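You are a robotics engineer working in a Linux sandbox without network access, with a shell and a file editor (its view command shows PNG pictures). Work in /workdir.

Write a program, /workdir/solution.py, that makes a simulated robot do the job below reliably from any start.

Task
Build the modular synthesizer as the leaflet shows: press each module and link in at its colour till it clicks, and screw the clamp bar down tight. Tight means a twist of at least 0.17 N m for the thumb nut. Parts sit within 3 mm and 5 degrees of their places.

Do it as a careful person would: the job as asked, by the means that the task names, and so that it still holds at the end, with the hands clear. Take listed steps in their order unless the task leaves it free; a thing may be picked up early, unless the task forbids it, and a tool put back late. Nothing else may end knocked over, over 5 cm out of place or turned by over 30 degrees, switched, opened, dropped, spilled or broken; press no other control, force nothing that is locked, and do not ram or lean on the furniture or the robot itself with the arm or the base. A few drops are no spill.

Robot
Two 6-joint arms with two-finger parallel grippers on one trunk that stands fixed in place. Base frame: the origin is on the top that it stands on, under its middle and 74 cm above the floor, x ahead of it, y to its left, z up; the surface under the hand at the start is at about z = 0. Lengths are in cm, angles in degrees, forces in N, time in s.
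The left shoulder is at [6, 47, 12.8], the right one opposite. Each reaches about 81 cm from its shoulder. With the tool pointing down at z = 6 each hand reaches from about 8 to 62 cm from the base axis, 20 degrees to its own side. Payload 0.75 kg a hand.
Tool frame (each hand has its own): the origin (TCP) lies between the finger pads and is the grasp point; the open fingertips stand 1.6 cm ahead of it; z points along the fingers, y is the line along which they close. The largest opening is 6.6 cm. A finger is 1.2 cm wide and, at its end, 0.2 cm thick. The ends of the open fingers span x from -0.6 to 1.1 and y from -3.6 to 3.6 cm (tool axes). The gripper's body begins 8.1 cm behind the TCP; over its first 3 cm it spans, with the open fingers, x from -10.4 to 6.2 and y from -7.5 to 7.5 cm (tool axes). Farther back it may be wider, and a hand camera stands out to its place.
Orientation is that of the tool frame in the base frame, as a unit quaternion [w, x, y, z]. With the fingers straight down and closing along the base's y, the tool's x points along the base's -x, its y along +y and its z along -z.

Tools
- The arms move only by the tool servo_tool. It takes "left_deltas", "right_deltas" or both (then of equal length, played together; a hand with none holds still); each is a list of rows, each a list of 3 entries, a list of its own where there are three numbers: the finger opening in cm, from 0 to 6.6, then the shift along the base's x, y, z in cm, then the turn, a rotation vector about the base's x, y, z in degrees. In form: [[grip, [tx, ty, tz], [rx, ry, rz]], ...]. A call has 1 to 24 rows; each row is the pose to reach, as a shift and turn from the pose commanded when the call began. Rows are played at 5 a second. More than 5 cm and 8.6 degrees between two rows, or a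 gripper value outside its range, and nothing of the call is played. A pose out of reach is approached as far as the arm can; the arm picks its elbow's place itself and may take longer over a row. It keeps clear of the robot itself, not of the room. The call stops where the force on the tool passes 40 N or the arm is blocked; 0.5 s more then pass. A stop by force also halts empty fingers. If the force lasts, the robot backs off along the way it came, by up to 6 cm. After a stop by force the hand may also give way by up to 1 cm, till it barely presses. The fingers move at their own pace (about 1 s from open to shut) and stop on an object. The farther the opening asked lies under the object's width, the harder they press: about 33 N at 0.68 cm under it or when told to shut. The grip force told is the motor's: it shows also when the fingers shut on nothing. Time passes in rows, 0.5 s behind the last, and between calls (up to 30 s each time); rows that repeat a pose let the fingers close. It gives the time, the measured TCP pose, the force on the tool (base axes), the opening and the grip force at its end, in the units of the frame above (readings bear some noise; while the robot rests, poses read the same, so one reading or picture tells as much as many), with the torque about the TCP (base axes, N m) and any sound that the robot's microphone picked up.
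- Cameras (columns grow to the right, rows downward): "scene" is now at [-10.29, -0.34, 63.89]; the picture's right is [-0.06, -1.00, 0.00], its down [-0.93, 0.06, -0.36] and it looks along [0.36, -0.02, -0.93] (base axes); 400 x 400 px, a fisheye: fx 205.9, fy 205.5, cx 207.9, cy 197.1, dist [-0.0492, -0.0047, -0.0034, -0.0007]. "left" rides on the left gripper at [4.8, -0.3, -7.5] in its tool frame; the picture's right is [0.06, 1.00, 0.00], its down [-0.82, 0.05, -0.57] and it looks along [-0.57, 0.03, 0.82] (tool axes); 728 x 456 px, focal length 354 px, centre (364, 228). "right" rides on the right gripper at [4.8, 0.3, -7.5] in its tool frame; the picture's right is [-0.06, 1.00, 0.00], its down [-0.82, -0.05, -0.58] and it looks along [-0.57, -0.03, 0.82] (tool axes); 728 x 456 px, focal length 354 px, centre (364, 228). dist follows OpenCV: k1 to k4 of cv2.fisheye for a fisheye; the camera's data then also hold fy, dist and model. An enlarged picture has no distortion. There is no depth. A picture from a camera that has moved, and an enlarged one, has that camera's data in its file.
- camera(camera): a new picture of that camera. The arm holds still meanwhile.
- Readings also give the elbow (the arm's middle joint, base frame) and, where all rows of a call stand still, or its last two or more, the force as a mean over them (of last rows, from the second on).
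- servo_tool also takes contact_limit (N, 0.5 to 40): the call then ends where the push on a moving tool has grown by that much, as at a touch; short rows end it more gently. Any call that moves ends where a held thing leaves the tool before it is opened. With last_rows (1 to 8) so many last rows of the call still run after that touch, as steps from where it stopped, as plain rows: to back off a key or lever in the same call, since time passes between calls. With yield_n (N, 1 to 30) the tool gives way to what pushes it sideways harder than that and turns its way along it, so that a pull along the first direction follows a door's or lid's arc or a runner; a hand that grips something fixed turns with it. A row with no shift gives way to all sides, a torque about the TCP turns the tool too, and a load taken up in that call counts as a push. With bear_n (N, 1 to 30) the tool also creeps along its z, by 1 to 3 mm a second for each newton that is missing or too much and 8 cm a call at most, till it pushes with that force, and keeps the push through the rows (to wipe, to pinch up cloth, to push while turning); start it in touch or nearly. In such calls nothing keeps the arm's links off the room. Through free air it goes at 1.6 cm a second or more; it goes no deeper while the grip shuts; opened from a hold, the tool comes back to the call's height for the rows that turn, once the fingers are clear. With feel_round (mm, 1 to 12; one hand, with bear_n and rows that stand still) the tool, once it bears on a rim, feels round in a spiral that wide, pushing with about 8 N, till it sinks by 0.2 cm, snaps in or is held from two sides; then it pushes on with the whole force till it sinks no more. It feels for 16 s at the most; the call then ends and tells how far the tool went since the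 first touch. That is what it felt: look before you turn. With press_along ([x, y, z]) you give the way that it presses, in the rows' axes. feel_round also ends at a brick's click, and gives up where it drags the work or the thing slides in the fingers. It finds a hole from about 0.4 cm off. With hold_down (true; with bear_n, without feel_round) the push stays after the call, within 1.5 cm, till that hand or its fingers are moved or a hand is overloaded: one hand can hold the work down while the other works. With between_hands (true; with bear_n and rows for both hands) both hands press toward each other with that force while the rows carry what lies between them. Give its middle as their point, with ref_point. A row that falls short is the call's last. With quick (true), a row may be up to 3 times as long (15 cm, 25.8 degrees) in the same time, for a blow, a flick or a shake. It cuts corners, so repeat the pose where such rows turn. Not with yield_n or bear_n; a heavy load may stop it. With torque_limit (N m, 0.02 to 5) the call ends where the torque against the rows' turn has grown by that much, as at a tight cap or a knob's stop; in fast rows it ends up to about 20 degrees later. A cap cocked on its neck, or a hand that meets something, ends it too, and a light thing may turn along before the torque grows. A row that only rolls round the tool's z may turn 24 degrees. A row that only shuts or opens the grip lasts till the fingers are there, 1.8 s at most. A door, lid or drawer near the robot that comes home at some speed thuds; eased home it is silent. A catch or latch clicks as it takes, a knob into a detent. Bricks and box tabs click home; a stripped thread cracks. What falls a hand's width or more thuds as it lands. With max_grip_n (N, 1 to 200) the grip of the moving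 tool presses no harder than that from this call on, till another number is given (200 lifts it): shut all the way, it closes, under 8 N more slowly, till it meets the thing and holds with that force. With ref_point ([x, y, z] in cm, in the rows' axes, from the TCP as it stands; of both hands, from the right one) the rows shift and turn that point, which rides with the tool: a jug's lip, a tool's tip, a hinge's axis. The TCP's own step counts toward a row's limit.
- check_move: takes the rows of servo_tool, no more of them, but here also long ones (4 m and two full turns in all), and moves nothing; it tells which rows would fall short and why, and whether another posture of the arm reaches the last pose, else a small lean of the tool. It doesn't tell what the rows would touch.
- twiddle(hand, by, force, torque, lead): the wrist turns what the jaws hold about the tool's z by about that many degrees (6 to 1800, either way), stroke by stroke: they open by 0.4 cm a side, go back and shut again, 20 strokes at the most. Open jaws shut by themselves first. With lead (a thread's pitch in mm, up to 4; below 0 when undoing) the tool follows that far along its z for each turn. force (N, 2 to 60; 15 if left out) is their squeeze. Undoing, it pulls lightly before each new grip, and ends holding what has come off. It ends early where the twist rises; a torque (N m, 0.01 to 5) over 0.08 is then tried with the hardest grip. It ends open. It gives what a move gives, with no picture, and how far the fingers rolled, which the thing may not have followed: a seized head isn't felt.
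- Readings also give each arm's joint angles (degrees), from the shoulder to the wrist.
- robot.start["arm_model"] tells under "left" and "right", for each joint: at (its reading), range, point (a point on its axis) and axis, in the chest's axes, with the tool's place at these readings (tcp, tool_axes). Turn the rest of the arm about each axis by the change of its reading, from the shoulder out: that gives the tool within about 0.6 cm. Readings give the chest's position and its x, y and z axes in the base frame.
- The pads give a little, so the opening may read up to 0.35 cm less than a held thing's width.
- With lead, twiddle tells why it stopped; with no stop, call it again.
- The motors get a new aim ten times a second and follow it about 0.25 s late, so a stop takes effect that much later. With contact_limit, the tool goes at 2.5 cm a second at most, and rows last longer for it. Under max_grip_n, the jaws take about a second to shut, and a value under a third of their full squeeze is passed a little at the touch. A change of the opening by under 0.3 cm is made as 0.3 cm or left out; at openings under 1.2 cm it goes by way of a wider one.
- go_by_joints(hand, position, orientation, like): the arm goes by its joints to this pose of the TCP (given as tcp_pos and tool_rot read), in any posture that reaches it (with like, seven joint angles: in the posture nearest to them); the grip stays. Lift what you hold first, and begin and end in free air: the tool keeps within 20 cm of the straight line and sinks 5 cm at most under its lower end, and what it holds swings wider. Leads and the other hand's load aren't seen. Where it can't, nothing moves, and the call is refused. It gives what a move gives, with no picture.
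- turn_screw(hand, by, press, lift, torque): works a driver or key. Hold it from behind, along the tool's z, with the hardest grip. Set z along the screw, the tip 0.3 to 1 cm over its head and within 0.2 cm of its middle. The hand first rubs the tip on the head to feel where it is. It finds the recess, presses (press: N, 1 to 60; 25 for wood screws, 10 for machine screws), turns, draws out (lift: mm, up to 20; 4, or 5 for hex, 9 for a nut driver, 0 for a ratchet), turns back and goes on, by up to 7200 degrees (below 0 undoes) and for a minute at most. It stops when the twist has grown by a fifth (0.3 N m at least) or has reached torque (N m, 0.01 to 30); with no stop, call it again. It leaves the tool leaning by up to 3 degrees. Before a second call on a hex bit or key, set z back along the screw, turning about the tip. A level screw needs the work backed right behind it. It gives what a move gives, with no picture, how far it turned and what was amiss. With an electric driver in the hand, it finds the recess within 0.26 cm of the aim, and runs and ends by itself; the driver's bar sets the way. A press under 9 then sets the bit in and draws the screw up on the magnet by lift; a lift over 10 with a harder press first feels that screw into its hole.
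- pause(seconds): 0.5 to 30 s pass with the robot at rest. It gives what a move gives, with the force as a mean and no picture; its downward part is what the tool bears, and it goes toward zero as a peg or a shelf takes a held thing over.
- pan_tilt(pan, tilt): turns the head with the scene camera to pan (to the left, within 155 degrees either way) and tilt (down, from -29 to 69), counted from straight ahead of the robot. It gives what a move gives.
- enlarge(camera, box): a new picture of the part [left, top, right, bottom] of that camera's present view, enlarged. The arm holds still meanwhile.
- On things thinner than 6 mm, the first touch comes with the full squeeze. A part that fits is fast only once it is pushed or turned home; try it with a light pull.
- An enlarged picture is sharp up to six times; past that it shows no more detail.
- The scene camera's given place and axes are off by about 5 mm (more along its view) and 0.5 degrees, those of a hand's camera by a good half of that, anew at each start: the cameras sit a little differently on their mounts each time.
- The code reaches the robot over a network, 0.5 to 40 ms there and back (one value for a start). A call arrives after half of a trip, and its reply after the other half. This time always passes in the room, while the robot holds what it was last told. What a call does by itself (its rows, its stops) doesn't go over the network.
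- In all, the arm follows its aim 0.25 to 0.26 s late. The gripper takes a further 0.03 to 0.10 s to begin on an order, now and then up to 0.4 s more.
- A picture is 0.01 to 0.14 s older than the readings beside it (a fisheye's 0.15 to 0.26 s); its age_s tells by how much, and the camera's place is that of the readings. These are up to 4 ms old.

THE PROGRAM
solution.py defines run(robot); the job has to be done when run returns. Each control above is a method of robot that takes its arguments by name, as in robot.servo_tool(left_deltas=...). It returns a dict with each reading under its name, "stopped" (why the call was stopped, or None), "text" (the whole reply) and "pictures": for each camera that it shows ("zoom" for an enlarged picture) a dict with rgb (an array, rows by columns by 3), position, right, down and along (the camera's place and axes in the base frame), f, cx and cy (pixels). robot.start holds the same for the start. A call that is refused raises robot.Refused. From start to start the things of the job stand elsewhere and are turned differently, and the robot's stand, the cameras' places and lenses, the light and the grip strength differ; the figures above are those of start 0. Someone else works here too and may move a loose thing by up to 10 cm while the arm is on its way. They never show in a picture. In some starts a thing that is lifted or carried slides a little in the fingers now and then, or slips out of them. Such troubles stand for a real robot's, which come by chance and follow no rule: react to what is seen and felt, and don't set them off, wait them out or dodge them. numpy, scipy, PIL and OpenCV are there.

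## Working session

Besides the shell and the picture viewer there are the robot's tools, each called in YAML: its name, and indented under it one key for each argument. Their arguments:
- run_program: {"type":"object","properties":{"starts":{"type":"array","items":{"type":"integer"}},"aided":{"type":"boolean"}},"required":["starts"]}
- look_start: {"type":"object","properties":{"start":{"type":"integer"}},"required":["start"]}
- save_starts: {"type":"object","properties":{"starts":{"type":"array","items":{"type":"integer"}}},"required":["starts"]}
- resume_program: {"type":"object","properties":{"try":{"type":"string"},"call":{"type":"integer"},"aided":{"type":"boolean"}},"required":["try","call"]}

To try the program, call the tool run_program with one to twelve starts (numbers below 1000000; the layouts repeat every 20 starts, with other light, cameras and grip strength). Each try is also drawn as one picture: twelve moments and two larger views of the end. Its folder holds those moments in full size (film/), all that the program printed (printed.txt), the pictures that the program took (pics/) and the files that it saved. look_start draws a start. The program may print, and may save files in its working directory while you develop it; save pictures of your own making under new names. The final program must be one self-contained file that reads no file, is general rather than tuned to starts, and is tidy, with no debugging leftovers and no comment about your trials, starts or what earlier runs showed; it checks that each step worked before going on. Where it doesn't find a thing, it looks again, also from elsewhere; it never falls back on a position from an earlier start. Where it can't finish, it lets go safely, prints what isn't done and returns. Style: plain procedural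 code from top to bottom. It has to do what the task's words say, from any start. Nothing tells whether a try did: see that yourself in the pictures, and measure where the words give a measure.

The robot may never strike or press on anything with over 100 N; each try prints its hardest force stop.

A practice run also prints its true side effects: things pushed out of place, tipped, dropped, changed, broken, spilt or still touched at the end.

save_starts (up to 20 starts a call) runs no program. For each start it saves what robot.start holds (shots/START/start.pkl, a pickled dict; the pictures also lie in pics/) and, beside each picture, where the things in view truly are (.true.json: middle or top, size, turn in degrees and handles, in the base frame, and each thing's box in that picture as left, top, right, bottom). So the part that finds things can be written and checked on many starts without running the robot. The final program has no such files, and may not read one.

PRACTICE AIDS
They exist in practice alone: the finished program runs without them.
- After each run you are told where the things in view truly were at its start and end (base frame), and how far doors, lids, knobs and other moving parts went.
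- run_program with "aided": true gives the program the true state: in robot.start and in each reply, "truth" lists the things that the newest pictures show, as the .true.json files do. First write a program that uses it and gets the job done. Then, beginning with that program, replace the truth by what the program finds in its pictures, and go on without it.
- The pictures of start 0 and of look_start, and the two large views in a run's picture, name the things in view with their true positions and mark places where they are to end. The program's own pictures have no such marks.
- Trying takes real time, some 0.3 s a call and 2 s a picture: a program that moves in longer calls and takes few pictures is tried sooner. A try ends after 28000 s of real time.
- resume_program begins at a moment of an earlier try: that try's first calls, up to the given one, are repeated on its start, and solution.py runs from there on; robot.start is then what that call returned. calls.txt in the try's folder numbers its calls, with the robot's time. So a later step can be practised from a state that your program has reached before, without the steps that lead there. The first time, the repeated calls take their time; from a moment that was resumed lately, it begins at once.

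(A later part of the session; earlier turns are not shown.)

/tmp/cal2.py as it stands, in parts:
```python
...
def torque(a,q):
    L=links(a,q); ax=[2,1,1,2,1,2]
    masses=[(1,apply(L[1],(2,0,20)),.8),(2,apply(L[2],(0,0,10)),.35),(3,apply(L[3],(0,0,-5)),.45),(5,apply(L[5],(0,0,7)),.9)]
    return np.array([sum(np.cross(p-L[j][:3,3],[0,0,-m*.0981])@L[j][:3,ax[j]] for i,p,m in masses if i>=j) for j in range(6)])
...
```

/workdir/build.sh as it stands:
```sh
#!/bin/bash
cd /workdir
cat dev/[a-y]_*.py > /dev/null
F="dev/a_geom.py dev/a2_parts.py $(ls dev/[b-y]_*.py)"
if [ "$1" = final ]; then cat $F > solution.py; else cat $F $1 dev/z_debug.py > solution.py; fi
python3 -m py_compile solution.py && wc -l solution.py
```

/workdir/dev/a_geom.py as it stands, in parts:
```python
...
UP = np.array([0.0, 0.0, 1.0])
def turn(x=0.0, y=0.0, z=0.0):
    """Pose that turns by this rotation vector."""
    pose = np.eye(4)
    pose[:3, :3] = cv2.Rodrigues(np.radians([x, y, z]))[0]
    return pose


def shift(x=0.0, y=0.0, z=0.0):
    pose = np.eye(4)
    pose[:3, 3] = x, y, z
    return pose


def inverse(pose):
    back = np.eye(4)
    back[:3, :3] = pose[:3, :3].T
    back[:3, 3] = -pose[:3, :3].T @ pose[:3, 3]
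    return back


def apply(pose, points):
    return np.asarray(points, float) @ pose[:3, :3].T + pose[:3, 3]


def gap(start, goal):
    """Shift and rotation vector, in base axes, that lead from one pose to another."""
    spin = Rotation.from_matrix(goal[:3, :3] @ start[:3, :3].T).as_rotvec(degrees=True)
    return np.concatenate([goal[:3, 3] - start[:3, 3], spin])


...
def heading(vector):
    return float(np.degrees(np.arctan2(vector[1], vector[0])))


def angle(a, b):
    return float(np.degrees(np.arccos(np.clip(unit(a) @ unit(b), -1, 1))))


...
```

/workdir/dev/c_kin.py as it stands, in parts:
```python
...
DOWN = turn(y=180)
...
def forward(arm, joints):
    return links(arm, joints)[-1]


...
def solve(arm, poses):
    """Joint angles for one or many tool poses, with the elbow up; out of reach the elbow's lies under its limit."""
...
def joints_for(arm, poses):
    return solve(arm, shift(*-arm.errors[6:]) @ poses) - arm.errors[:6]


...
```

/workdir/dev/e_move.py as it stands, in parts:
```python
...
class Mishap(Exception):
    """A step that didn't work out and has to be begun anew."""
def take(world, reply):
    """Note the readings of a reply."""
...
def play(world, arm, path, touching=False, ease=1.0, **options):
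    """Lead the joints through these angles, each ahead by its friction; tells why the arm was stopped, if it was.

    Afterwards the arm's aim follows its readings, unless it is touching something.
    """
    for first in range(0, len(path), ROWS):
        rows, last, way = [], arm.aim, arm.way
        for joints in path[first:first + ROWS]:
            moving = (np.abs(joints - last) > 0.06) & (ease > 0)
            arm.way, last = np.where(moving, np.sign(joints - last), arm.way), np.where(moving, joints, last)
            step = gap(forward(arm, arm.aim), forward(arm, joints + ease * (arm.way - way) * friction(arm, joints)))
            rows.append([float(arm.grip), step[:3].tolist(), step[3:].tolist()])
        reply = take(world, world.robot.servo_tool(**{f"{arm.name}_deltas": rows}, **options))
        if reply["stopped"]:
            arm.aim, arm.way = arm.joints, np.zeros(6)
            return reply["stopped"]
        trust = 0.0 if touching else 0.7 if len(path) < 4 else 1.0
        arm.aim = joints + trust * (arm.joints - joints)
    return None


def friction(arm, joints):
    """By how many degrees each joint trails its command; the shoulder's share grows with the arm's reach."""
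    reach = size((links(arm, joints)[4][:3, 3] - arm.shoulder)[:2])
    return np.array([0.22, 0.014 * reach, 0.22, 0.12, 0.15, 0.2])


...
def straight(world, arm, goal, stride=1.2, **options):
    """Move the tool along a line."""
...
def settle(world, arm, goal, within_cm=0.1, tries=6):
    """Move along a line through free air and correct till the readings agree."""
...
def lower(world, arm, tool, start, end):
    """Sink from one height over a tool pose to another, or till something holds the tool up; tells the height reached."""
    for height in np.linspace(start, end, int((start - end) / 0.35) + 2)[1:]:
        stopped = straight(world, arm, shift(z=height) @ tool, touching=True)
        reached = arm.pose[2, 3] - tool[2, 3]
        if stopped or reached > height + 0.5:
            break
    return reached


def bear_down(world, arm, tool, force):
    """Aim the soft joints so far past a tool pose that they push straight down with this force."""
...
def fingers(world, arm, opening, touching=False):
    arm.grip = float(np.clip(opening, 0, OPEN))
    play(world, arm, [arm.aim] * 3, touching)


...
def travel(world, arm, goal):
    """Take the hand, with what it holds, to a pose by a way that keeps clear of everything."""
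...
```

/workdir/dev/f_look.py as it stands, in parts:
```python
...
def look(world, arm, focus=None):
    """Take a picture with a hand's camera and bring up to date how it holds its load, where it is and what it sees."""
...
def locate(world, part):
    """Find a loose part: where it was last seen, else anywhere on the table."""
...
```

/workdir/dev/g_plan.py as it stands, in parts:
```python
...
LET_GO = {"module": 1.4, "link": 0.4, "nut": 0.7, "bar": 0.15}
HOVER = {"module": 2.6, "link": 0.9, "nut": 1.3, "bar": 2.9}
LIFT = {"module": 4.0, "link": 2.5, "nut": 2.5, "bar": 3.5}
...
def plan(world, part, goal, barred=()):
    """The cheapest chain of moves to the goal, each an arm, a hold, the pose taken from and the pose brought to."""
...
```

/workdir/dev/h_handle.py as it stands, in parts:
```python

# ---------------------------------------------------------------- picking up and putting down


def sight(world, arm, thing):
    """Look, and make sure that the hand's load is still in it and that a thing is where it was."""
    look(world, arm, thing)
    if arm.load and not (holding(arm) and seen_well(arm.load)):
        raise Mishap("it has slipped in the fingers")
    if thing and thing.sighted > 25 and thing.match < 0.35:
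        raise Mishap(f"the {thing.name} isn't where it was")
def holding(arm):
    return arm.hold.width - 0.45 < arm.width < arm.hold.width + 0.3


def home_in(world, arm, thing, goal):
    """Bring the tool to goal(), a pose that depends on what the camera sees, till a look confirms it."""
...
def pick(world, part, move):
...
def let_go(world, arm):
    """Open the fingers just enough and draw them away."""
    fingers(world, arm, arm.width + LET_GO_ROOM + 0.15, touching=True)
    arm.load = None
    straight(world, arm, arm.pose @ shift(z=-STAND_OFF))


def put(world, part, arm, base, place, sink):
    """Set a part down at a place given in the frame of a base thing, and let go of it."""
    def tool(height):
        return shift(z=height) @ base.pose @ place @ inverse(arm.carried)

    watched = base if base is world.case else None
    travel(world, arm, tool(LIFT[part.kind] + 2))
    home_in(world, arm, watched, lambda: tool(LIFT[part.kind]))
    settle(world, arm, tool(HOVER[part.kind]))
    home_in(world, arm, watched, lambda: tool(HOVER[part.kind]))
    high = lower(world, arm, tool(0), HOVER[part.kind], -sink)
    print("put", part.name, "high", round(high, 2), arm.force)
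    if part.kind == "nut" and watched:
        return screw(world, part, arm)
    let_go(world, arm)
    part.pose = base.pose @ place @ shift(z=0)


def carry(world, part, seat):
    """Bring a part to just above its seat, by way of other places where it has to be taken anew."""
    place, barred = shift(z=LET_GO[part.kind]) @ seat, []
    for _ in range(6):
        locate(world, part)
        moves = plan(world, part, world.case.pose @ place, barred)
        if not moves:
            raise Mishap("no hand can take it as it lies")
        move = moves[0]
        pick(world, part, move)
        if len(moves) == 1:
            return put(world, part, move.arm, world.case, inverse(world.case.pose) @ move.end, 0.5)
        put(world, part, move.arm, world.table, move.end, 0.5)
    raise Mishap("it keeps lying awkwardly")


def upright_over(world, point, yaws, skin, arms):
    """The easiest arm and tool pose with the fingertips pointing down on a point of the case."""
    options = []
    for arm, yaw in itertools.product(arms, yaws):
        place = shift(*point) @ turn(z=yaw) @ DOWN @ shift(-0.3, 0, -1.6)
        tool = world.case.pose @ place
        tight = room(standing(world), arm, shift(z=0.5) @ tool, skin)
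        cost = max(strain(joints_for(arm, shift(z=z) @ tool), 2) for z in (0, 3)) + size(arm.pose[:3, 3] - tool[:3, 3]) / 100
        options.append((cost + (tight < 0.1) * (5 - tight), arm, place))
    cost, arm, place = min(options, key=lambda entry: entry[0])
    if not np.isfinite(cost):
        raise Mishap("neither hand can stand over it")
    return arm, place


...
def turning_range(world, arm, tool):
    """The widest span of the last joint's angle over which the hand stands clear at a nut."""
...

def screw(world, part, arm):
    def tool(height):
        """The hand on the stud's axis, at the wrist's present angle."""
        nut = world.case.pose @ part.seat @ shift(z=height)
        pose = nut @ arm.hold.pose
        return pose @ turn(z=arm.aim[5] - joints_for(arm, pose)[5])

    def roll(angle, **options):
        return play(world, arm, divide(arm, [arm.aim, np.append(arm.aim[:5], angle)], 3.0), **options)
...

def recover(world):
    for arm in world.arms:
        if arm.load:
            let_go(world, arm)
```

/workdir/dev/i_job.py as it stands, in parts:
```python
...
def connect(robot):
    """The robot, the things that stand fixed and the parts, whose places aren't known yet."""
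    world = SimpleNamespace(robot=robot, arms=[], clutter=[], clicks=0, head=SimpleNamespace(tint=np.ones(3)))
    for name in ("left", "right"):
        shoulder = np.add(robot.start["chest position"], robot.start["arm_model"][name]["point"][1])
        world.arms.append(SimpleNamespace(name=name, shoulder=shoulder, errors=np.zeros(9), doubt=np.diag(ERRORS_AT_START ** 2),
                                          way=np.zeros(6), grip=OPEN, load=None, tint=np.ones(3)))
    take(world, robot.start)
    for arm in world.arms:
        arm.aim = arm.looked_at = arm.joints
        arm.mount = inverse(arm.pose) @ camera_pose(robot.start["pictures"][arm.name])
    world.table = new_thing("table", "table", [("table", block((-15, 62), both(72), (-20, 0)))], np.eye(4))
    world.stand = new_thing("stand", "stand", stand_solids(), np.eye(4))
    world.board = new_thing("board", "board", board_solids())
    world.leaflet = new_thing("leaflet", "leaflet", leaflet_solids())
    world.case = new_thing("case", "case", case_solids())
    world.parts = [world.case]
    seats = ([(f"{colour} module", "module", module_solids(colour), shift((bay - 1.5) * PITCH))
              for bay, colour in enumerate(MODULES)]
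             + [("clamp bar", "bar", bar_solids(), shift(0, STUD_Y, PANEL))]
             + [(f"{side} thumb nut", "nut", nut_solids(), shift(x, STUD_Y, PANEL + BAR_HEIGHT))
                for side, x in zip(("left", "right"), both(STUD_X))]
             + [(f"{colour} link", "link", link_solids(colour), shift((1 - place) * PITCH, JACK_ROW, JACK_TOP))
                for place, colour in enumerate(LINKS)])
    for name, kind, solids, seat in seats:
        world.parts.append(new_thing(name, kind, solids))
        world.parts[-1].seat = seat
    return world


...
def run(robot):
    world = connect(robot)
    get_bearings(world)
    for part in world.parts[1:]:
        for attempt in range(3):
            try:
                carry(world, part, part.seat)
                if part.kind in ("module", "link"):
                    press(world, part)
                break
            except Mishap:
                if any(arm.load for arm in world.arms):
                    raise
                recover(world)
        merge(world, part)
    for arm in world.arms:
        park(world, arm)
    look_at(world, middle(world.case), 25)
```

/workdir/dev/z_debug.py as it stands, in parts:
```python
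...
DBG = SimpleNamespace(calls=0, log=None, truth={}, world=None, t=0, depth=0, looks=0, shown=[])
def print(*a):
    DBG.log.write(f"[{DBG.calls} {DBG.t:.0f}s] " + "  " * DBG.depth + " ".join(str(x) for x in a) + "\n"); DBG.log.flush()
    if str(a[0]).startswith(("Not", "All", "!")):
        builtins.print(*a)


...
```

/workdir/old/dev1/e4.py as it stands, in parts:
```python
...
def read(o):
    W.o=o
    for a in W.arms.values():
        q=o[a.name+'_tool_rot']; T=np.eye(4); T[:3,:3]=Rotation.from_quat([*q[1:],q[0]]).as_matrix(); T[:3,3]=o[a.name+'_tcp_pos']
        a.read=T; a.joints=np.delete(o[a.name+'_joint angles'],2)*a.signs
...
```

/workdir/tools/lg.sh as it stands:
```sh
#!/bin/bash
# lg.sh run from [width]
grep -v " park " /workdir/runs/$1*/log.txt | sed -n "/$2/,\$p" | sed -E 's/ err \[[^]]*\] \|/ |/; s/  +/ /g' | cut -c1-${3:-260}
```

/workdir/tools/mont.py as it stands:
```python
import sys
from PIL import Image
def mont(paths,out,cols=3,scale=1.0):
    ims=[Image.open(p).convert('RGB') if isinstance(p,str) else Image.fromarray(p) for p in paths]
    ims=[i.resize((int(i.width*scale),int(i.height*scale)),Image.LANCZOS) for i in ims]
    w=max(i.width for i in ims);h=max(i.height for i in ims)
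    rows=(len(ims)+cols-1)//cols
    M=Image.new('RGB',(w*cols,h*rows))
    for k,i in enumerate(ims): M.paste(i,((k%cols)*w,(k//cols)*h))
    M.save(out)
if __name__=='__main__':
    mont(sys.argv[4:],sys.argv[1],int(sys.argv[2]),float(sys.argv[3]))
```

```bash
cd /workdir && sed -n '/^\[49[0-9]\]/p' runs/015_start2/moves.txt | cut -c1-250; grep -E "^\[(48[5-9]|49[0-9]|50[0-3]) " runs/015_start2/log.txt | cut -c1-330 | sed -E 's/  +/ /g'; ls runs/015_start2/L04[89]* runs/015_start2/L050*; echo; sed -n '/^\[30[0-9]\]/p' runs/015_start2/moves.txt | cut -c1-250; grep -E "^\[(30[0-9]) " runs/015_start2/log.txt | cut -c1-330 | sed -E 's/  +/ /g'
```

```text
[490] r n21 q [ 50.8   34.2   56.99   0.91  87.46 139.47] want [-31.37 -17.55  14.17  -0.24  -0.77  50.9 ] left [-0.27  0.61 -0.71  0.68 -0.01 -0.46] = [ 0.18  0.2  -0.17  0.52  0.44  0.17] F [-3.9 -4.2  0.5] w 2.38  []
[492] r n3 q [ 51.19  35.2   58.85   1.01  84.47 139.81] want [ 0.43  0.97  2.05  0.04 -3.07  0.66] left [ 0.03 -0.04  0.19 -0.05 -0.08  0.31] = [-0.04 -0.03 -0.07 -0.09  0.01 -0.28] F [-0.2 -1.3  2.5] w 2.38  []
[494] r n3 q [ 51.27  35.44  60.62   0.89  82.35 140.03] want [ 0.11  0.24  2.03 -0.23 -2.24  0.23] left [ 0.03  0.    0.26 -0.11 -0.12  0.01] = [-0.03 -0.05 -0.14 -0.18  0.01  0.03] F [1.7 0.5 2.5] w 2.38  []
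[496] r n2 q [ 51.37  35.74  61.11   0.58  82.06 140.33] want [ 0.04  0.34  0.36 -0.21 -0.32 -0.01] left [-0.07  0.04 -0.13  0.09 -0.02 -0.31] = [ 0.06  0.03  0.03  0.14 -0.    0.23] F [1.3 1.8 3.2] w 2.38  []
[497] r n2 q [ 51.37  35.95  61.23   0.58  81.72 140.32] want [-0.07  0.13  0.29  0.09 -0.53 -0.31] left [-0.06 -0.08  0.16  0.09 -0.19 -0.3 ] = [ 0.02 -0.01 -0.01  0.14 -0.01  0.22] F [4.6 4.5 6.7] w 2.38  []
[498] r n2 q [ 51.37  35.89  61.36   0.57  81.54 140.32] want [-0.06  0.02  0.57  0.09 -0.7  -0.3 ] left [-0.06  0.07  0.45  0.1  -0.52 -0.3 ] = [ 0.01 -0.02 -0.3   0.06  0.07  0.22] F [ 5.3  5.8 11.3] w 2.38  []
[499] r n2 q [ 51.38  35.74  61.65   0.55  81.17 140.33] want [-0.06  0.18  0.85  0.1  -1.02 -0.31] left [-0.07  0.33  0.56  0.13 -0.65 -0.31] = [ 0.   -0.03 -0.59 -0.11  0.23  0.22] F [ 3.4  3.9 12.4] w 2.38  []
[488 620s] look right True err [ 0.05 -0.11 0.03 -0.49 -0.28 0.79 -0.01 0.19 0.02] | case 44/0.50 err [ 0.27 0.02 -1.14] tilt 0/0; yellow link 68/1.00 err [-0.07 0.21 0.08] tilt 90/90; right thumb nut 49/0.71 err [0.08 0.23 0.21] tilt 3/3 | carried [-0.09 0.01 -0.13 0.26 -1.91 0.01] w 2.38 like 0.95
[488 620s] put right thumb nut right case 
[491 626s] look right True err [-0.16 0.03 0.1 -0.31 -0.12 0.49 0.07 0.05 -0.01] | case 294/0.71 err [ 0.18 0.06 -1.13] tilt 0/0; right thumb nut 50/0.80 err [ 0.28 -0.05 0.15] tilt 0/0 | carried [-0.09 0. -0.11 0.26 -1.37 0.14] w 2.38 like 0.86
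[493 627s] look right True err [-0.14 0. 0.1 -0.43 -0.15 0.54 0.03 0.06 -0.01] | case 289/0.65 err [ 0.17 0.05 -1.13] tilt 0/0; right thumb nut 50/0.72 err [ 0.29 -0.13 0.18] tilt 0/0 | carried [-0.1 0.01 -0.09 0.56 -1.25 0.2 ] w 2.38 like 0.85
[495 628s] look right True err [-0.12 -0.04 0.11 -0.41 -0.2 0.49 -0. 0.05 -0. ] | case 290/0.70 err [ 0.18 0.08 -1.14] tilt 0/0; right thumb nut 49/0.82 err [ 0.26 -0.07 0.2 ] tilt 1/0 | carried [-0.09 0.01 -0.1 0.55 -1.08 0.4 ] w 2.38 like 0.85
[499 632s] put right thumb nut high 0.69 [ 3.4 3.9 12.4]
[499 632s] screw right thumb nut right
[499 632s] range -165.0 155.0 height 1.3842772245555848 [ 51.31 36.07 62.21 0.67 80.52 140.01]
[501 634s] roll 155.0 [-0.11 0.37 -0.03 0.49 -0.32 -0.29] z 9.85 F [ 1.2 3.2 -1.8] T [ 0.13 -0.02 0.08] 2.38 None
[503 636s] look right True err [-0.11 -0.04 0.12 -0.46 -0.28 0.53 -0.05 0.05 -0.01] | case 281/0.58 err [ 0.16 0.06 -1.13] tilt 0/0; right thumb nut 85/0.02 err [4.73 3.86 6.64] tilt 1/42
[503 636s] nut at [-0.24 -0.21 1.43] [([34.2, -9.9, 2.2], None, -95.0)] [[33.1, 3.0, 4.5]]
runs/015_start2/L0481.jpg
runs/015_start2/L0488.jpg
runs/015_start2/L0491.jpg
runs/015_start2/L0493.jpg
runs/015_start2/L0495.jpg
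runs/015_start2/L0503.jpg
runs/015_start2/L0509.jpg

[300] r n2 q [ 52.96  44.99  45.36  10.23  78.8  141.76] want [-0.19  0.16  0.54  0.39 -0.6  -0.78] left [-0.06  0.2  -0.4  -0.22  0.05  0.12] = [ 0.18  0.01  0.01 -0.01 -0.23 -0.16] F [0.7 1.4 1. ] w 1.3  []
[301] r n2 q [ 52.95  45.03  45.28   9.84  78.56 141.69] want [-0.06  0.2  -0.4  -0.22  0.05  0.12] left [-0.05  0.16 -0.31  0.17  0.29  0.19] = [-0.    0.01  0.01 -0.    0.26 -0.18] F [-0.8  0.4 -0.1] w 1.3  []
[303] r n2 q [ 52.87  44.98  45.91  10.58  78.11 141.68] want [-0.08  0.25  0.14  0.3  -0.15  0.02] left [-0.    0.3  -0.49 -0.44  0.3   0.03] = [ 0.15 -0.04 -0.07 -0.35 -0.28  0.03] F [4.3 6.3 2.7] w 1.3  []
[304] r n2 q [ 52.85  44.99  46.18  10.47  77.75 141.62] want [-0.    0.32  0.12 -0.42 -0.33 -0.07] left [ 0.02  0.31 -0.15 -0.31  0.04 -0.01] = [ 0.08 -0.03 -0.26 -0.35 -0.12  0.04] F [2.1 5.2 2.3] w 1.3  []
[305] r n2 q [ 52.9   44.93  47.    10.35  76.78 141.53] want [ 0.02  0.35  0.44 -0.28 -0.57 -0.11] left [-0.03  0.41 -0.38 -0.16  0.39 -0.02] = [ 0.05 -0.06 -0.24 -0.43  0.12  0.06] F [4.1 6.4 3.4] w 1.3  []
[306] r n2 q [ 52.88  44.96  47.26  10.36  76.5  141.45] want [-0.03  0.46  0.19 -0.14 -0.22 -0.12] left [-0.01  0.43 -0.08 -0.16  0.07 -0.04] = [ 0.03 -0.05 -0.41 -0.43  0.12  0.05] F [2.3 3.7 2.7] w 1.3  []
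[307] r n2 q [ 52.83  45.05  47.64  10.53  76.02 141.22] want [-0.01  0.48  0.47 -0.13 -0.52 -0.14] left [ 0.04  0.39  0.09 -0.29 -0.05  0.09] = [ 0.02 -0.07 -0.47 -0.52  0.05 -0.04] F [1.6 4.  2.5] w 1.3  []
[308] r n2 q [ 52.86  45.08  48.48  10.56  75.17 141.08] want [ 0.04  0.45  0.62 -0.27 -0.64 -0.01] left [ 0.01  0.43 -0.22 -0.3   0.21  0.13] = [ 0.05 -0.07 -0.35 -0.52  0.05 -0.05] F [3.4 5.9 2.9] w 1.3  []
[309] r n2 q [ 52.88  45.04  48.87  10.56  74.71 141.02] want [ 0.01  0.51  0.29 -0.28 -0.37  0.03] left [-0.01  0.54 -0.09 -0.28  0.09  0.08] = [ 0.05 -0.09 -0.53 -0.6   0.13 -0.05] F [-0.6  2.5  1.7] w 1.3  []
[302 353s] look right True err [ 0.16 -0.01 0.08 -0.88 -0.25 0.74 -0.03 0.28 0.01] | case 244/0.62 err [ 0.1 0.16 -1.13] tilt 0/0; clamp bar 148/1.00 err [ 0.18 0.33 -0.02] tilt 0/1 | carried [-0.1 0.02 -0.05 -0.44 0.55 -0.22] w 1.3 like 0.87
[309 360s] put clamp bar high 1.05 [-0.6 2.5 1.7]
[309 360s] let_go right
```

```bash
cd /workdir && python3 tools/mont.py view/a.png 2 0.9 runs/015_start2/L0495.jpg runs/015_start2/L0371.jpg runs/015_start2/L0302.jpg runs/015_start2/L0928.jpg 2>&1 | tail -1; ls runs/015_start2/L03[67]*
```

```text
runs/015_start2/L0361.jpg
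runs/015_start2/L0367.jpg
runs/015_start2/L0371.jpg
```

View /workdir/view/a.png

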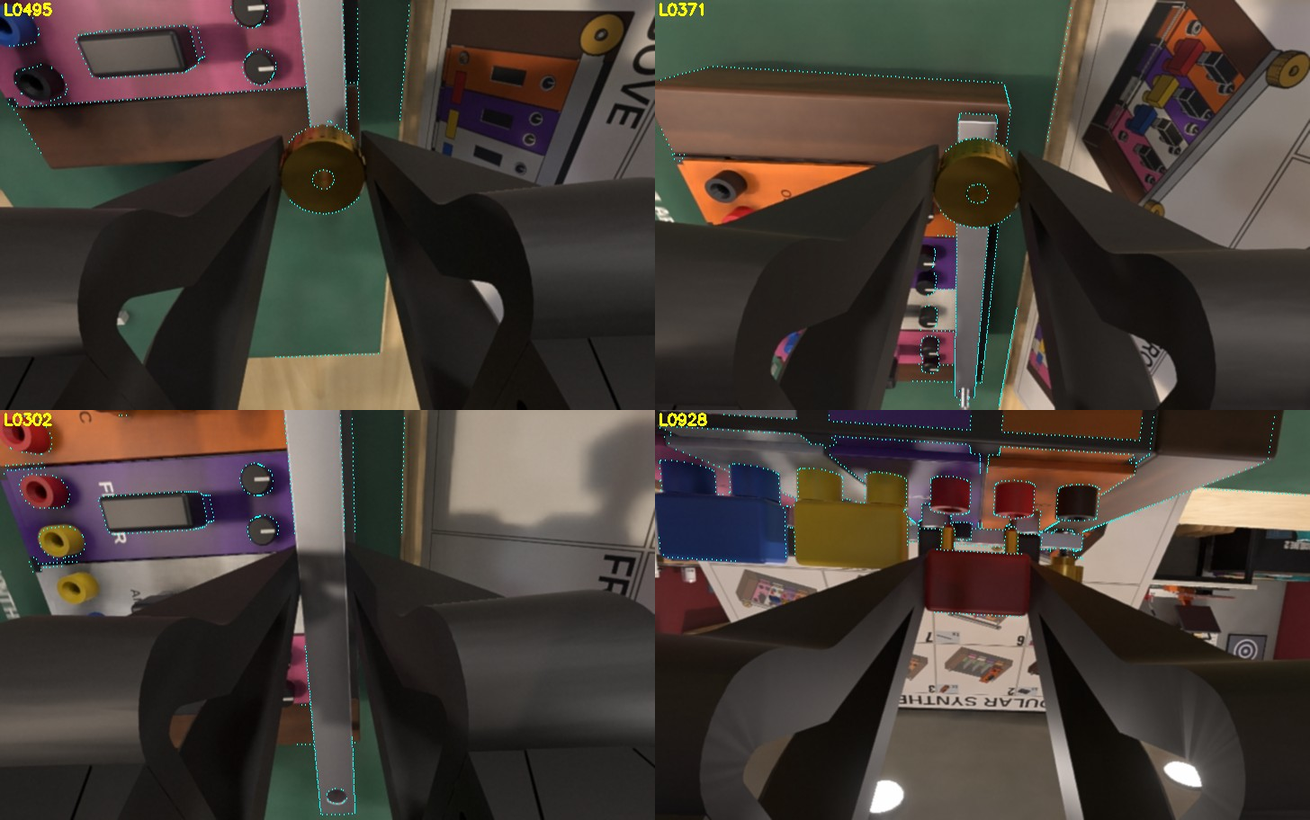

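```bash
cd /workdir && cp -r dev old/dev_ctx4 && python3 - <<'E'
import re
p='dev/e_move.py'; s=open(p).read()
s=s.replace('''        rows, last, way = [], arm.aim, arm.way
''','''        rows, last, way, start = [], arm.aim, arm.way, forward(arm, arm.command)
''')
s=s.replace('''            step = gap(forward(arm, arm.aim), forward(arm, joints + ease * (arm.way - way) * friction(arm, joints)))
''','''            command = arm.command + joints - arm.aim + ease * (arm.way - way) * friction(arm, joints)
            step = gap(start, forward(arm, command))
''')
s=s.replace('''            arm.aim, arm.way = arm.joints, np.zeros(6)
''','''            arm.aim, arm.command, arm.way = arm.joints, arm.joints, np.zeros(6)
''')
s=s.replace('''        arm.aim = joints + trust * (arm.joints - joints)
    return None
''','''        arm.aim, arm.command = joints + trust * (arm.joints - joints), command
    return None


def renew_command(world, arm):
    """A stop leaves the commanded pose uncertain; ordering it outright makes it known again."""
    pose = forward(arm, arm.command)
    take(world, world.robot.go_by_joints(hand=arm.name, position=pose[:3, 3].tolist(), like=np.insert(arm.command, 2, 0).tolist(),
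                                         orientation=np.roll(Rotation.from_matrix(pose[:3, :3]).as_quat(), 1).tolist()))
    arm.aim = arm.joints
''')
s=s.replace('''        stopped = straight(world, arm, shift(z=height) @ tool, touching=True)
        reached = arm.pose[2, 3] - tool[2, 3]
        if stopped or reached > height + 0.5:
            break
    return reached
''','''        stopped = straight(world, arm, shift(z=height) @ tool, touching=True)
        reached = arm.pose[2, 3] - tool[2, 3]
        if stopped or reached - height > (0.35 if arm.force[2] > 7.5 else 1.0):
            break
    if reached > height:
        straight(world, arm, shift(z=reached) @ tool, touching=True, ease=0.0)
    return reached
''')
open(p,'w').write(s)
p='dev/i_job.py'; s=open(p).read()
s=s.replace('''        arm.aim = arm.looked_at = arm.joints
''','''        arm.aim = arm.looked_at = arm.joints
        arm.command = solve(arm, shift(*arm.pose[:3, 3] + 0.6 * UP) @ DOWN)
''')
open(p,'w').write(s)

p='dev/h_handle.py'; s=open(p).read()
a=s.index('def put('); b=s.index('def carry(')
s=s[:a]+'''def put(world, part, arm, base, place):
    """Set a part down at a place given in the frame of a base thing; where it catches on an edge, try a little aside."""
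    def tool(height, aside=(0, 0)):
        ahead = turn(z=heading((arm.pose @ arm.mount)[:3, 2]))
        return shift(*apply(ahead, (*aside, height))) @ base.pose @ place @ inverse(arm.carried)

    watched, hover = base if base is world.case else None, HOVER[part.kind]
    travel(world, arm, tool(LIFT[part.kind] + 2))
    home_in(world, arm, watched, lambda: tool(LIFT[part.kind]))
    for aside in ASIDE:
        settle(world, arm, tool(hover, aside), 0.3)
        home_in(world, arm, watched, lambda: tool(hover, aside))
        high = lower(world, arm, tool(0, aside), hover, -0.5)
        print("put", part.name, aside, "high", round(high, 2), arm.force, gap(tool(0), arm.pose))
        if not watched or high < CAUGHT[part.kind]:
            return
    raise Mishap("it won't go in")


'''+s[b:]
a=s.index('def carry('); b=s.index('def upright_over(')
s=s[:a]+'''def carry(world, part):
    """Bring a part into its seat, by way of other places where it has to be taken anew; tells the arm that holds it there."""
    place, barred = shift(z=LET_GO[part.kind]) @ part.seat, []
    for _ in range(6):
        locate(world, part)
        moves = plan(world, part, world.case.pose @ place, barred)
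        if not moves:
            raise Mishap("no hand can take it as it lies")
        move, arm = moves[0], moves[0].arm
        pick(world, part, move)
        if len(moves) > 1:
            put(world, part, arm, world.table, move.end)
            let_go(world, arm)
            continue
        if part.kind == "nut":
            move.end = wound_back(world, arm, move.end)
            if arm.name == "right":
                renew_command(world, arm)
        put(world, part, arm, world.case, inverse(world.case.pose) @ move.end)
        return arm
    raise Mishap("it keeps lying awkwardly")


'''+s[b:]
a=s.index('def screw('); b=s.index('def recover(')
s=s[:a]+'''def wound_back(world, arm, nut):
    """A nut's pose, turned about its axis so that the wrist that holds it is at the start of a stroke."""
    tool = nut @ arm.hold.pose
    return nut @ turn(z=joints_for(arm, tool)[5] - turning_range(world, arm, tool)[0])


def screw(world, part, arm):
    def tool(height):
        """The hand on the stud's axis, at the wrist's present angle."""
        pose = world.case.pose @ part.seat @ shift(z=height) @ arm.hold.pose
        return pose @ turn(z=arm.aim[5] - joints_for(arm, pose)[5])

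    def roll(angle, step=6, **options):
        path = np.linspace(arm.aim, np.append(arm.aim[:5], angle), int(abs(angle - arm.aim[5]) / step) + 2)[1:]
        return play(world, arm, path, touching=True, **options)

    height = (inverse(world.case.pose @ part.seat) @ part.pose)[2, 3]
    first, last = turning_range(world, arm, tool(height))
    print("range", first, last, "height", height, arm.aim, arm.command - arm.aim)
    for stroke in range(24):
        stop = None
        while arm.aim[5] < last - 1 and not stop:
            stop = roll(min(arm.aim[5] + 70, last), torque_limit=0.1)
            print("  roll", arm.aim[5].round(1), (arm.aim - arm.joints), "z", arm.pose[2, 3].round(2), "F", arm.force, "T", arm.torque, arm.width, stop and stop[:70])
        while stop and arm.aim[5] < last + 8:
            play(world, arm, [arm.aim + np.eye(6)[5] * 2] * 3, touching=True)
            print("  creep", arm.aim[5].round(1), (arm.aim - arm.joints), "F", arm.force, "T", arm.torque, arm.width)
            if abs(arm.torque[2]) > (0.45 if "left" in part.name else 0.9):
                break
        fingers(world, arm, 3.4, touching=True)
        part.pose, arm.load = world.case.pose @ part.seat @ shift(z=height), None
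        look(world, arm, part)
        height = (inverse(world.case.pose @ part.seat) @ part.pose)[2, 3]
        print("nut at", gap(world.case.pose @ part.seat, part.pose)[:3], round(part.match, 2), [(t["centre"], t.get("yaw")) for t in DBG.truth.get("thumb nut", [])], [(t["centre"], t.get("yaw")) for t in DBG.truth["synthesizer case"]], "case", world.case.pose[:3, 3], round(heading(world.case.pose[:3, 0]), 1))
        if stop:
            break
        roll(first, 8)
        arm.aim = arm.joints
        home_in(world, arm, world.case, lambda: tool(height))
        fingers(world, arm, 0, touching=True)
        if not holding(arm):
            raise Mishap("the fingers missed it")
    straight(world, arm, shift(z=3) @ arm.pose)


'''+s[b:]
s=s.replace('''# ---------------------------------------------------------------- picking up and putting down

''','''# ---------------------------------------------------------------- picking up and putting down

# kind: a part that stops this far above its place has caught on an edge
CAUGHT = {"module": 0.9, "link": 0.1, "nut": 0.3, "bar": 0.8}
# Shifts for further tries: along the camera's view, where it judges worst, and across it.
ASIDE = ((0, 0), (0.18, 0), (-0.18, 0), (0, 0.18), (0, -0.18), (0, 0), (0.33, 0), (-0.33, 0),
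         (0.2, 0.2), (-0.2, -0.2), (0.2, -0.2), (-0.2, 0.2))

''')
open(p,'w').write(s)
p='dev/i_job.py'; s=open(p).read()
s=s.replace('''                carry(world, part, part.seat)
                if part.kind in ("module", "link"):
''','''                arm = carry(world, part)
                if part.kind == "nut":
                    screw(world, part, arm)
                else:
                    let_go(world, arm)
                if part.kind in ("module", "link"):
''')
open(p,'w').write(s)
E
python3 - <<'E'
import pickle
s=pickle.load(open('/workdir/shots/2/start.pkl','rb'))
print(s['arm_model']['left']['range'])
E
./build.sh
```

```text
[[-175.0, 175.0], [-104.0, 70.0], [0.0, 0.0], [2.0, 178.0], [-175.0, 175.0], [-105.0, 126.0], [-175.0, 175.0]]
1645 solution.py
```

run_program:
  starts: [2,3]
  aided: true

```text
start 2: the program ran to its end; ended at 257 s after 246 calls; force stops 0; side effects: ms filter is still touched; picture: runs/016_start2/film.png
truly, at the start (base frame, cm): synthesizer case middle [33.3, 2.9, 4.5], turned -90.0 degrees; clamp bar middle [20.8, -17.6, 2.4], turned -90.0 degrees; orange oscillator module middle [32.8, -30.5, 2.8], turned -64.0 degrees; purple filter module middle [34.3, 19.9, 4.1], turned -92.0 degrees; white amplifier module middle [34.3, 28.4, 4.1], turned -88.0 degrees; pink output module middle [34.3, -14.1, 4.1], turned -93.0 degrees; thumb nut middle [13.4, 9.1, 0.8], turned -69.0 degrees; thumb nut middle [15.1, 2.1, 0.8], turned -45.0 degrees; red shorting link middle [7.6, 21.3, 0.6], turned -63.0 degrees; yellow shorting link middle [12.9, 15.5, 0.6], turned -111.0 degrees; blue shorting link middle [19.1, 26.8, 1.7], turned -161.0 degrees; yellow kids t-shirt middle [31.2, 47.7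, 2.7], its own corners (two of the hem, then the upper outer ends) [[24.3, 49.2, 0.1], [37.8, 58.7, 0.7], [38.8, 45.0, 0.2], [31.0, 46.4, 0.1]], the middle of its top edge [37.4, 44.9, 0.6], 20% lying open; synthesizer kit board middle [30.8, 2.9, 1.0], turned -90.0 degrees; stickers stock case middle [73.5, -25.0, 4.0], turned 0.0 degrees; synthesizer leaflet middle [53.9, 2.9, 13.3], turned -90.0 degrees
truly, at the end (base frame, cm): synthesizer case middle [33.3, 2.9, 4.5], turned -90.0 degrees; clamp bar middle [20.8, -17.6, 2.4], turned -90.0 degrees; orange oscillator module middle [33.3, 8.4, 4.9], turned -90.0 degrees; purple filter module middle [33.4, 4.1, 8.2], turned -90.0 degrees; white amplifier module middle [34.3, 28.4, 4.1], turned -88.0 degrees; pink output module middle [34.3, -14.1, 4.1], turned -93.0 degrees; thumb nut middle [15.1, 2.1, 0.8], turned -45.0 degrees; red shorting link middle [7.6, 21.3, 0.6], turned -63.0 degrees; yellow shorting link middle [12.9, 15.5, 0.6], turned -111.0 degrees; blue shorting link middle [19.1, 26.8, 1.7], turned -161.0 degrees; synthesizer kit board middle [30.8, 2.9, 1.0], turned -90.0 degrees; synthesizer leaflet middle [53.9, 2.9, 13.3], turned -90.0 degrees; yellow kids t-shirt middle [31.2, 47.7, 2.7], its own corners (two of the hem, then the upper outer ends) [[24.3, 49.2, 0.1], [37.8, 58.7, 0.7], [38.8, 45.0, 0.2], [31.0, 46.4, 0.1]], the middle of its top edge [37.4, 44.9, 0.6], 20% lying open
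!    1642, in run
   1520, in run
   1346, in carry
   1325, in put
<run_path>.Mishap: it won't go in

! calls 246 cpu 22

start 3: the program ran to its end; ended at 329 s after 247 calls; force stops 0; side effects: ms amplifier is still touched; picture: runs/016_start3/film.png
truly, at the start (base frame, cm): synthesizer case middle [33.3, -7.1, 4.5], turned -90.0 degrees; clamp bar middle [20.8, -27.6, 2.4], turned -90.0 degrees; orange oscillator module middle [30.3, -38.3, 2.9], turned 54.0 degrees; purple filter module middle [34.3, 9.9, 4.1], turned -92.0 degrees; white amplifier module middle [36.2, 16.1, 2.9], turned 98.0 degrees; pink output module middle [35.4, -27.9, 2.9], turned 78.0 degrees; thumb nut middle [14.4, -23.9, 0.8], turned 47.0 degrees; red shorting link middle [22.5, 10.0, 1.7], turned 166.0 degrees; blue shorting link middle [14.5, 27.6, 0.6], turned -56.0 degrees; synthesizer kit board middle [30.8, -7.1, 1.0], turned -90.0 degrees; synthesizer leaflet middle [54.2, -8.6, 13.3], turned -89.0 degrees; yellow kids t-shirt middle [31.2, 37.7, 2.7], its own corners (two of the hem, then the upper outer ends) [[24.3, 39.2, 0.1], [37.8, 48.7, 0.7], [38.8, 35.0, 0.2], [31.0, 36.4, 0.1]], the middle of its top edge [37.4, 34.9, 0.6], 20% lying open
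truly, at the end (base frame, cm): synthesizer case middle [33.3, -7.1, 4.5], turned -90.0 degrees; clamp bar middle [20.8, -27.6, 2.4], turned -90.0 degrees; orange oscillator module middle [33.3, -1.5, 4.9], turned -90.0 degrees; purple filter module middle [33.3, -5.2, 4.9], turned -90.0 degrees; white amplifier module middle [10.7, 9.2, 5.3], turned 115.0 degrees; pink output module middle [35.4, -27.9, 2.9], turned 78.0 degrees; thumb nut middle [14.7, -14.4, 0.8], turned -17.0 degrees; thumb nut middle [14.4, -23.9, 0.8], turned 47.0 degrees; red shorting link middle [22.5, 10.1, 1.7], turned 166.0 degrees; yellow shorting link middle [22.3, 6.9, 2.4], turned -90.0 degrees; blue shorting link middle [14.5, 27.6, 0.6], turned -56.0 degrees; synthesizer kit board middle [30.8, -7.1, 1.0], turned -90.0 degrees; yellow kids t-shirt middle [31.2, 37.7, 2.7], its own corners (two of the hem, then the upper outer ends) [[24.3, 39.2, 0.1], [37.8, 48.7, 0.7], [38.8, 35.0, 0.2], [31.0, 36.4, 0.1]], the middle of its top edge [37.4, 34.9, 0.6], 20% lying open; synthesizer leaflet middle [54.2, -8.6, 13.3], turned -89.0 degrees
!    1642, in run
   1520, in run
   1337, in carry
   1292, in pick
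   1259, in sight
<run_path>.Mishap: it has slipped in the fingers

! calls 247 cpu 32
```

```bash
cd /workdir && ls runs | tail -2; tools/lg.sh 016_start2 "carry purple" 250 | grep -E "put|plan" | head -20; tools/lg.sh 016_start2 "put purple" 250 | grep look | head -6; echo; tools/lg.sh 016_start3 "carry white" 280 | head -40
```

```text
016_start2
016_start3
[141 170s] look left True | case 212/0.60 err [ 0.26 -0.13 -1.15] tilt 0/0; pink module 31/0.48 err [ 0.09 -0.06 0.01] tilt 0/0; purple module 209/0.66 err [0.26 0.05 0.02] tilt 1/1 | carried [ 0.1 0.02 -0.07 0.08 0.4 -0.23] w 1.13 like 0.90
[147 174s] look left True | case 212/0.60 err [ 0.26 -0.11 -1.15] tilt 0/0; pink module 33/0.58 err [ 0.09 -0.06 0.01] tilt 0/0; purple module 209/0.67 err [0.25 0.07 0.01] tilt 1/2 | carried [ 0.08 0.02 -0.08 -0.25 -0.17 -0.07] w 1.13 like 0.89
[152 179s] look left True | case 209/0.56 err [ 0.24 -0.11 -1.15] tilt 0/0; pink module 37/0.51 err [ 0.09 -0.06 0.01] tilt 0/0; left thumb nut 12/1.00 err [0.05 0.08 0.18] tilt 2/0; purple module 209/0.69 err [0.3 0.07 0.06] tilt 0/1 | carried [ 0.0
[159 184s] look left True | case 212/0.56 err [ 0.23 -0.1 -1.15] tilt 0/0; pink module 25/0.44 err [ 0.09 -0.06 0.01] tilt 0/0; left thumb nut 16/1.00 err [0.05 0.08 0.18] tilt 2/0; purple module 211/0.70 err [0.25 0.1 0.02] tilt 1/2 | carried [ 0.09
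[163 188s] look left True | case 208/0.58 err [ 0.21 -0.11 -1.15] tilt 0/0; pink module 38/0.58 err [ 0.09 -0.06 0.01] tilt 0/0; left thumb nut 12/1.00 err [0.05 0.08 0.18] tilt 2/0; purple module 209/0.66 err [ 0.2 0.14 -0.02] tilt 0/1 | carried [ 0
[170 193s] look left True | case 210/0.58 err [ 0.22 -0.1 -1.15] tilt 0/0; pink module 30/0.47 err [ 0.09 -0.06 0.01] tilt 0/0; purple module 211/0.68 err [ 0.29 0.12 -0.01] tilt 1/0 | carried [ 0.11 0.02 -0.08 -0.2 1.17 -0.13] w 1.13 like 0.90
```

```bash
cd /workdir && grep -E "put |plan|MISHAP|reply" runs/016_start2/log.txt | cut -c1-200 | sed -E 's/  +/ /g'; echo; grep -vE "park" runs/016_start3/log.txt | tail -32 | sed -E 's/ err \[[^]]*\] \|/ |/; s/  +/ /g' | cut -c1-300
```

```text
[33 51s] plan r w3.0 l48 (40/48) from [ 32.49 -30.76 3. ] t87 to [33.45 8.61 6.74]
[55 75s] put orange module right case 
[80 100s] put orange module (0, 0) high 0.67 [-0.5 -1.4 0. ] [ 0.11 0.05 0.64 0.48 -0.24 -0.45]
[107 136s] reply servo_tool ['heard: snap']
[112 142s] plan l w1.2 l0 (0/0) from [34.56 19.99 4.65] t0 to [33.47 4.59 6.74]
[124 154s] put purple module left case 
[139 169s] put purple module (0, 0) high 1.84 [-0.7 2.7 1.9] [ 0.17 -0.08 1.85 -0.17 -0.29 -0.02]
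[145 174s] put purple module (0.18, 0) high 1.94 [-2.9 6. -0.9] [-0.18 -0.1 1.95 -0.43 -0.06 0.09]
[157 184s] put purple module (-0.18, 0) high 1.89 [-0.8 1. 4.3] [ 0.22 -0.2 1.89 -0.36 -0.5 0.05]
[168 192s] put purple module (0, 0.18) high 1.85 [-1.5 -0.9 2.2] [ 0.13 -0.27 1.86 -0.74 -0.36 -0.11]
[177 200s] put purple module (0, -0.18) high 1.25 [-6.5 10.1 -3.9] [ 0.11 0.31 1. 0.11 -0.19 0.07]
[188 209s] put purple module (0, 0) high 1.84 [-3.6 5.3 -0.2] [-0.04 0.04 1.84 -0.26 -0.14 0.12]
[198 218s] put purple module (0.33, 0) high 1.98 [-1.6 3.8 0. ] [-0.24 -0.14 1.96 -0.27 -0.48 0.07]
[204 222s] put purple module (-0.33, 0) high 1.97 [-5.5 10. -1.3] [ 0.37 -0.09 1.97 -0.44 -0.36 -0.06]
[211 228s] put purple module (0.2, 0.2) high 1.92 [-4.5 7.3 -0.9] [-0.3 -0.39 1.93 -0.56 -0.25 0.01]
[223 238s] put purple module (-0.2, -0.2) high 1.85 [-4.8 6.8 -1.2] [ 0.04 0.2 1.85 -0.17 0.05 -0.19]
[233 246s] put purple module (0.2, -0.2) high 1.85 [-1. 5.1 -0.1] [-0.12 -0.04 1.87 -0.47 -0.54 0.28]
[246 257s] put purple module (-0.2, 0.2) high 1.86 [-5. 6.2 -0.8] [ 0.18 -0.22 1.86 -0.42 -0. 0.04]
[246 257s] MISHAP it won't go in
[246 257s] MISHAP it won't go in

[190 252s] inspect white module
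[197 268s] look left True | case 268/0.81 err [ 0.15 0.48 -1.12] tilt 0/0; white module 199/0.65 err [0.25 0.55 0.07] tilt 86/86; pink module 18/0.89 err [0.18 0.46 0.07] tilt 85/86; clamp bar 51/0.88 err [0.11 0.46 0.03] tilt 2/0; left thumb nut 13/1.00 err [0.14 0.43 0.12] tilt 2/0; right thumb nu
[197 268s] plan l w3.0 l82 (4/5) from [36.51 16.21 3. ] t86 to [11.22 9.61 1.8 ] > r w3.0 l40 (46/40) from [11.22 9.61 1.8 ] t86 to [33.44 -8.52 6.78]
[197 268s] pick white module 
[200 273s] look left True | case 74/0.70 err [ 0.18 0.46 -1.12] tilt 0/0; white module 347/0.80 err [0.25 0.52 0.08] tilt 86/86
[205 278s] look left True | case 72/0.72 err [ 0.17 0.47 -1.12] tilt 0/0; white module 316/0.85 err [0.2 0.51 0.12] tilt 87/87 | carried [-0.12 -0.01 -0.06 -0.27 -0.06 -0.21] w 2.91 like 0.97
[205 278s] put white module left table 
[207 281s] look left True | case 15/1.00 err [ 0.2 0.47 -1.12] tilt 0/0; white module 253/0.70 err [ 0.17 0.52 -0.05] tilt 86/86 | carried [-0.12 0. -0.06 0.1 -0.07 -0.04] w 2.91 like 0.95
[210 284s] look left True | white module 268/0.71 err [ 0.22 0.48 -0.06] tilt 87/87 | carried [-0.12 0. -0.06 0.13 -0.07 -0.03] w 2.91 like 0.95
[211 285s] settle left [-0.13 -0.05 -0. 0.08 0.03 -0.31] [ 1.6 -1.4 3.1]
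[212 285s] look left True | white module 289/0.73 err [ 0.23 0.54 -0.03] tilt 86/86 | carried [-0.12 0. -0.06 0.09 -0.1 -0.07] w 2.91 like 0.95
[216 288s] look left True | white module 289/0.72 err [ 0.19 0.52 -0.13] tilt 87/87 | carried [-0.12 0. -0.06 0.13 -0.1 -0.05] w 2.91 like 0.95
[226 298s] put white module (0, 0) high -0.09 [-0.6 -1.2 2.1] [ 0.09 -0.18 -0.09 -0.42 0.17 0.44]
[226 298s] let_go left
[228 301s] locate white module
[228 301s] inspect white module
[231 304s] look left True | case 259/0.74 err [ 0.17 0.43 -1.12] tilt 0/0; white module 186/0.67 err [ 0.17 0.51 -0.09] tilt 86/86; pink module 34/0.94 err [0.18 0.46 0.07] tilt 85/86; clamp bar 57/0.88 err [0.11 0.46 0.03] tilt 2/0; left thumb nut 17/0.82 err [0.14 0.43 0.12] tilt 2/0; right thumb 
[231 304s] plan r w3.0 l40 (46/40) from [11.3 9.42 1.73] t86 to [33.47 -8.58 6.77]
[231 304s] pick white module 
[239 322s] look right True | white module 228/0.64 err [ 0.15 0.58 -0.01] tilt 86/86; red link 14/1.00 err [0.24 0.66 0.03] tilt 87/90
[242 324s] look right True | white module 216/0.61 err [0.09 0.54 0.01] tilt 86/86; red link 23/0.91 err [0.24 0.66 0.03] tilt 87/90
[247 329s] look right True | white module 123/0.66 err [ 0.03 0.5 -0.01] tilt 85/85 | carried [-0.01 0.03 -0.04 -0.03 0.25 0.48] w 2.91 like 0.26
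[247 329s] MISHAP it has slipped in the fingers
[247 329s] MISHAP it has slipped in the fingers
[247 329s] ! 1642, in run
 1520, in run
 1337, in carry
 1292, in pick
 1259, in sight
<run_path>.Mishap: it has slipped in the fingers

[247 329s] ! calls 247 cpu 32
```

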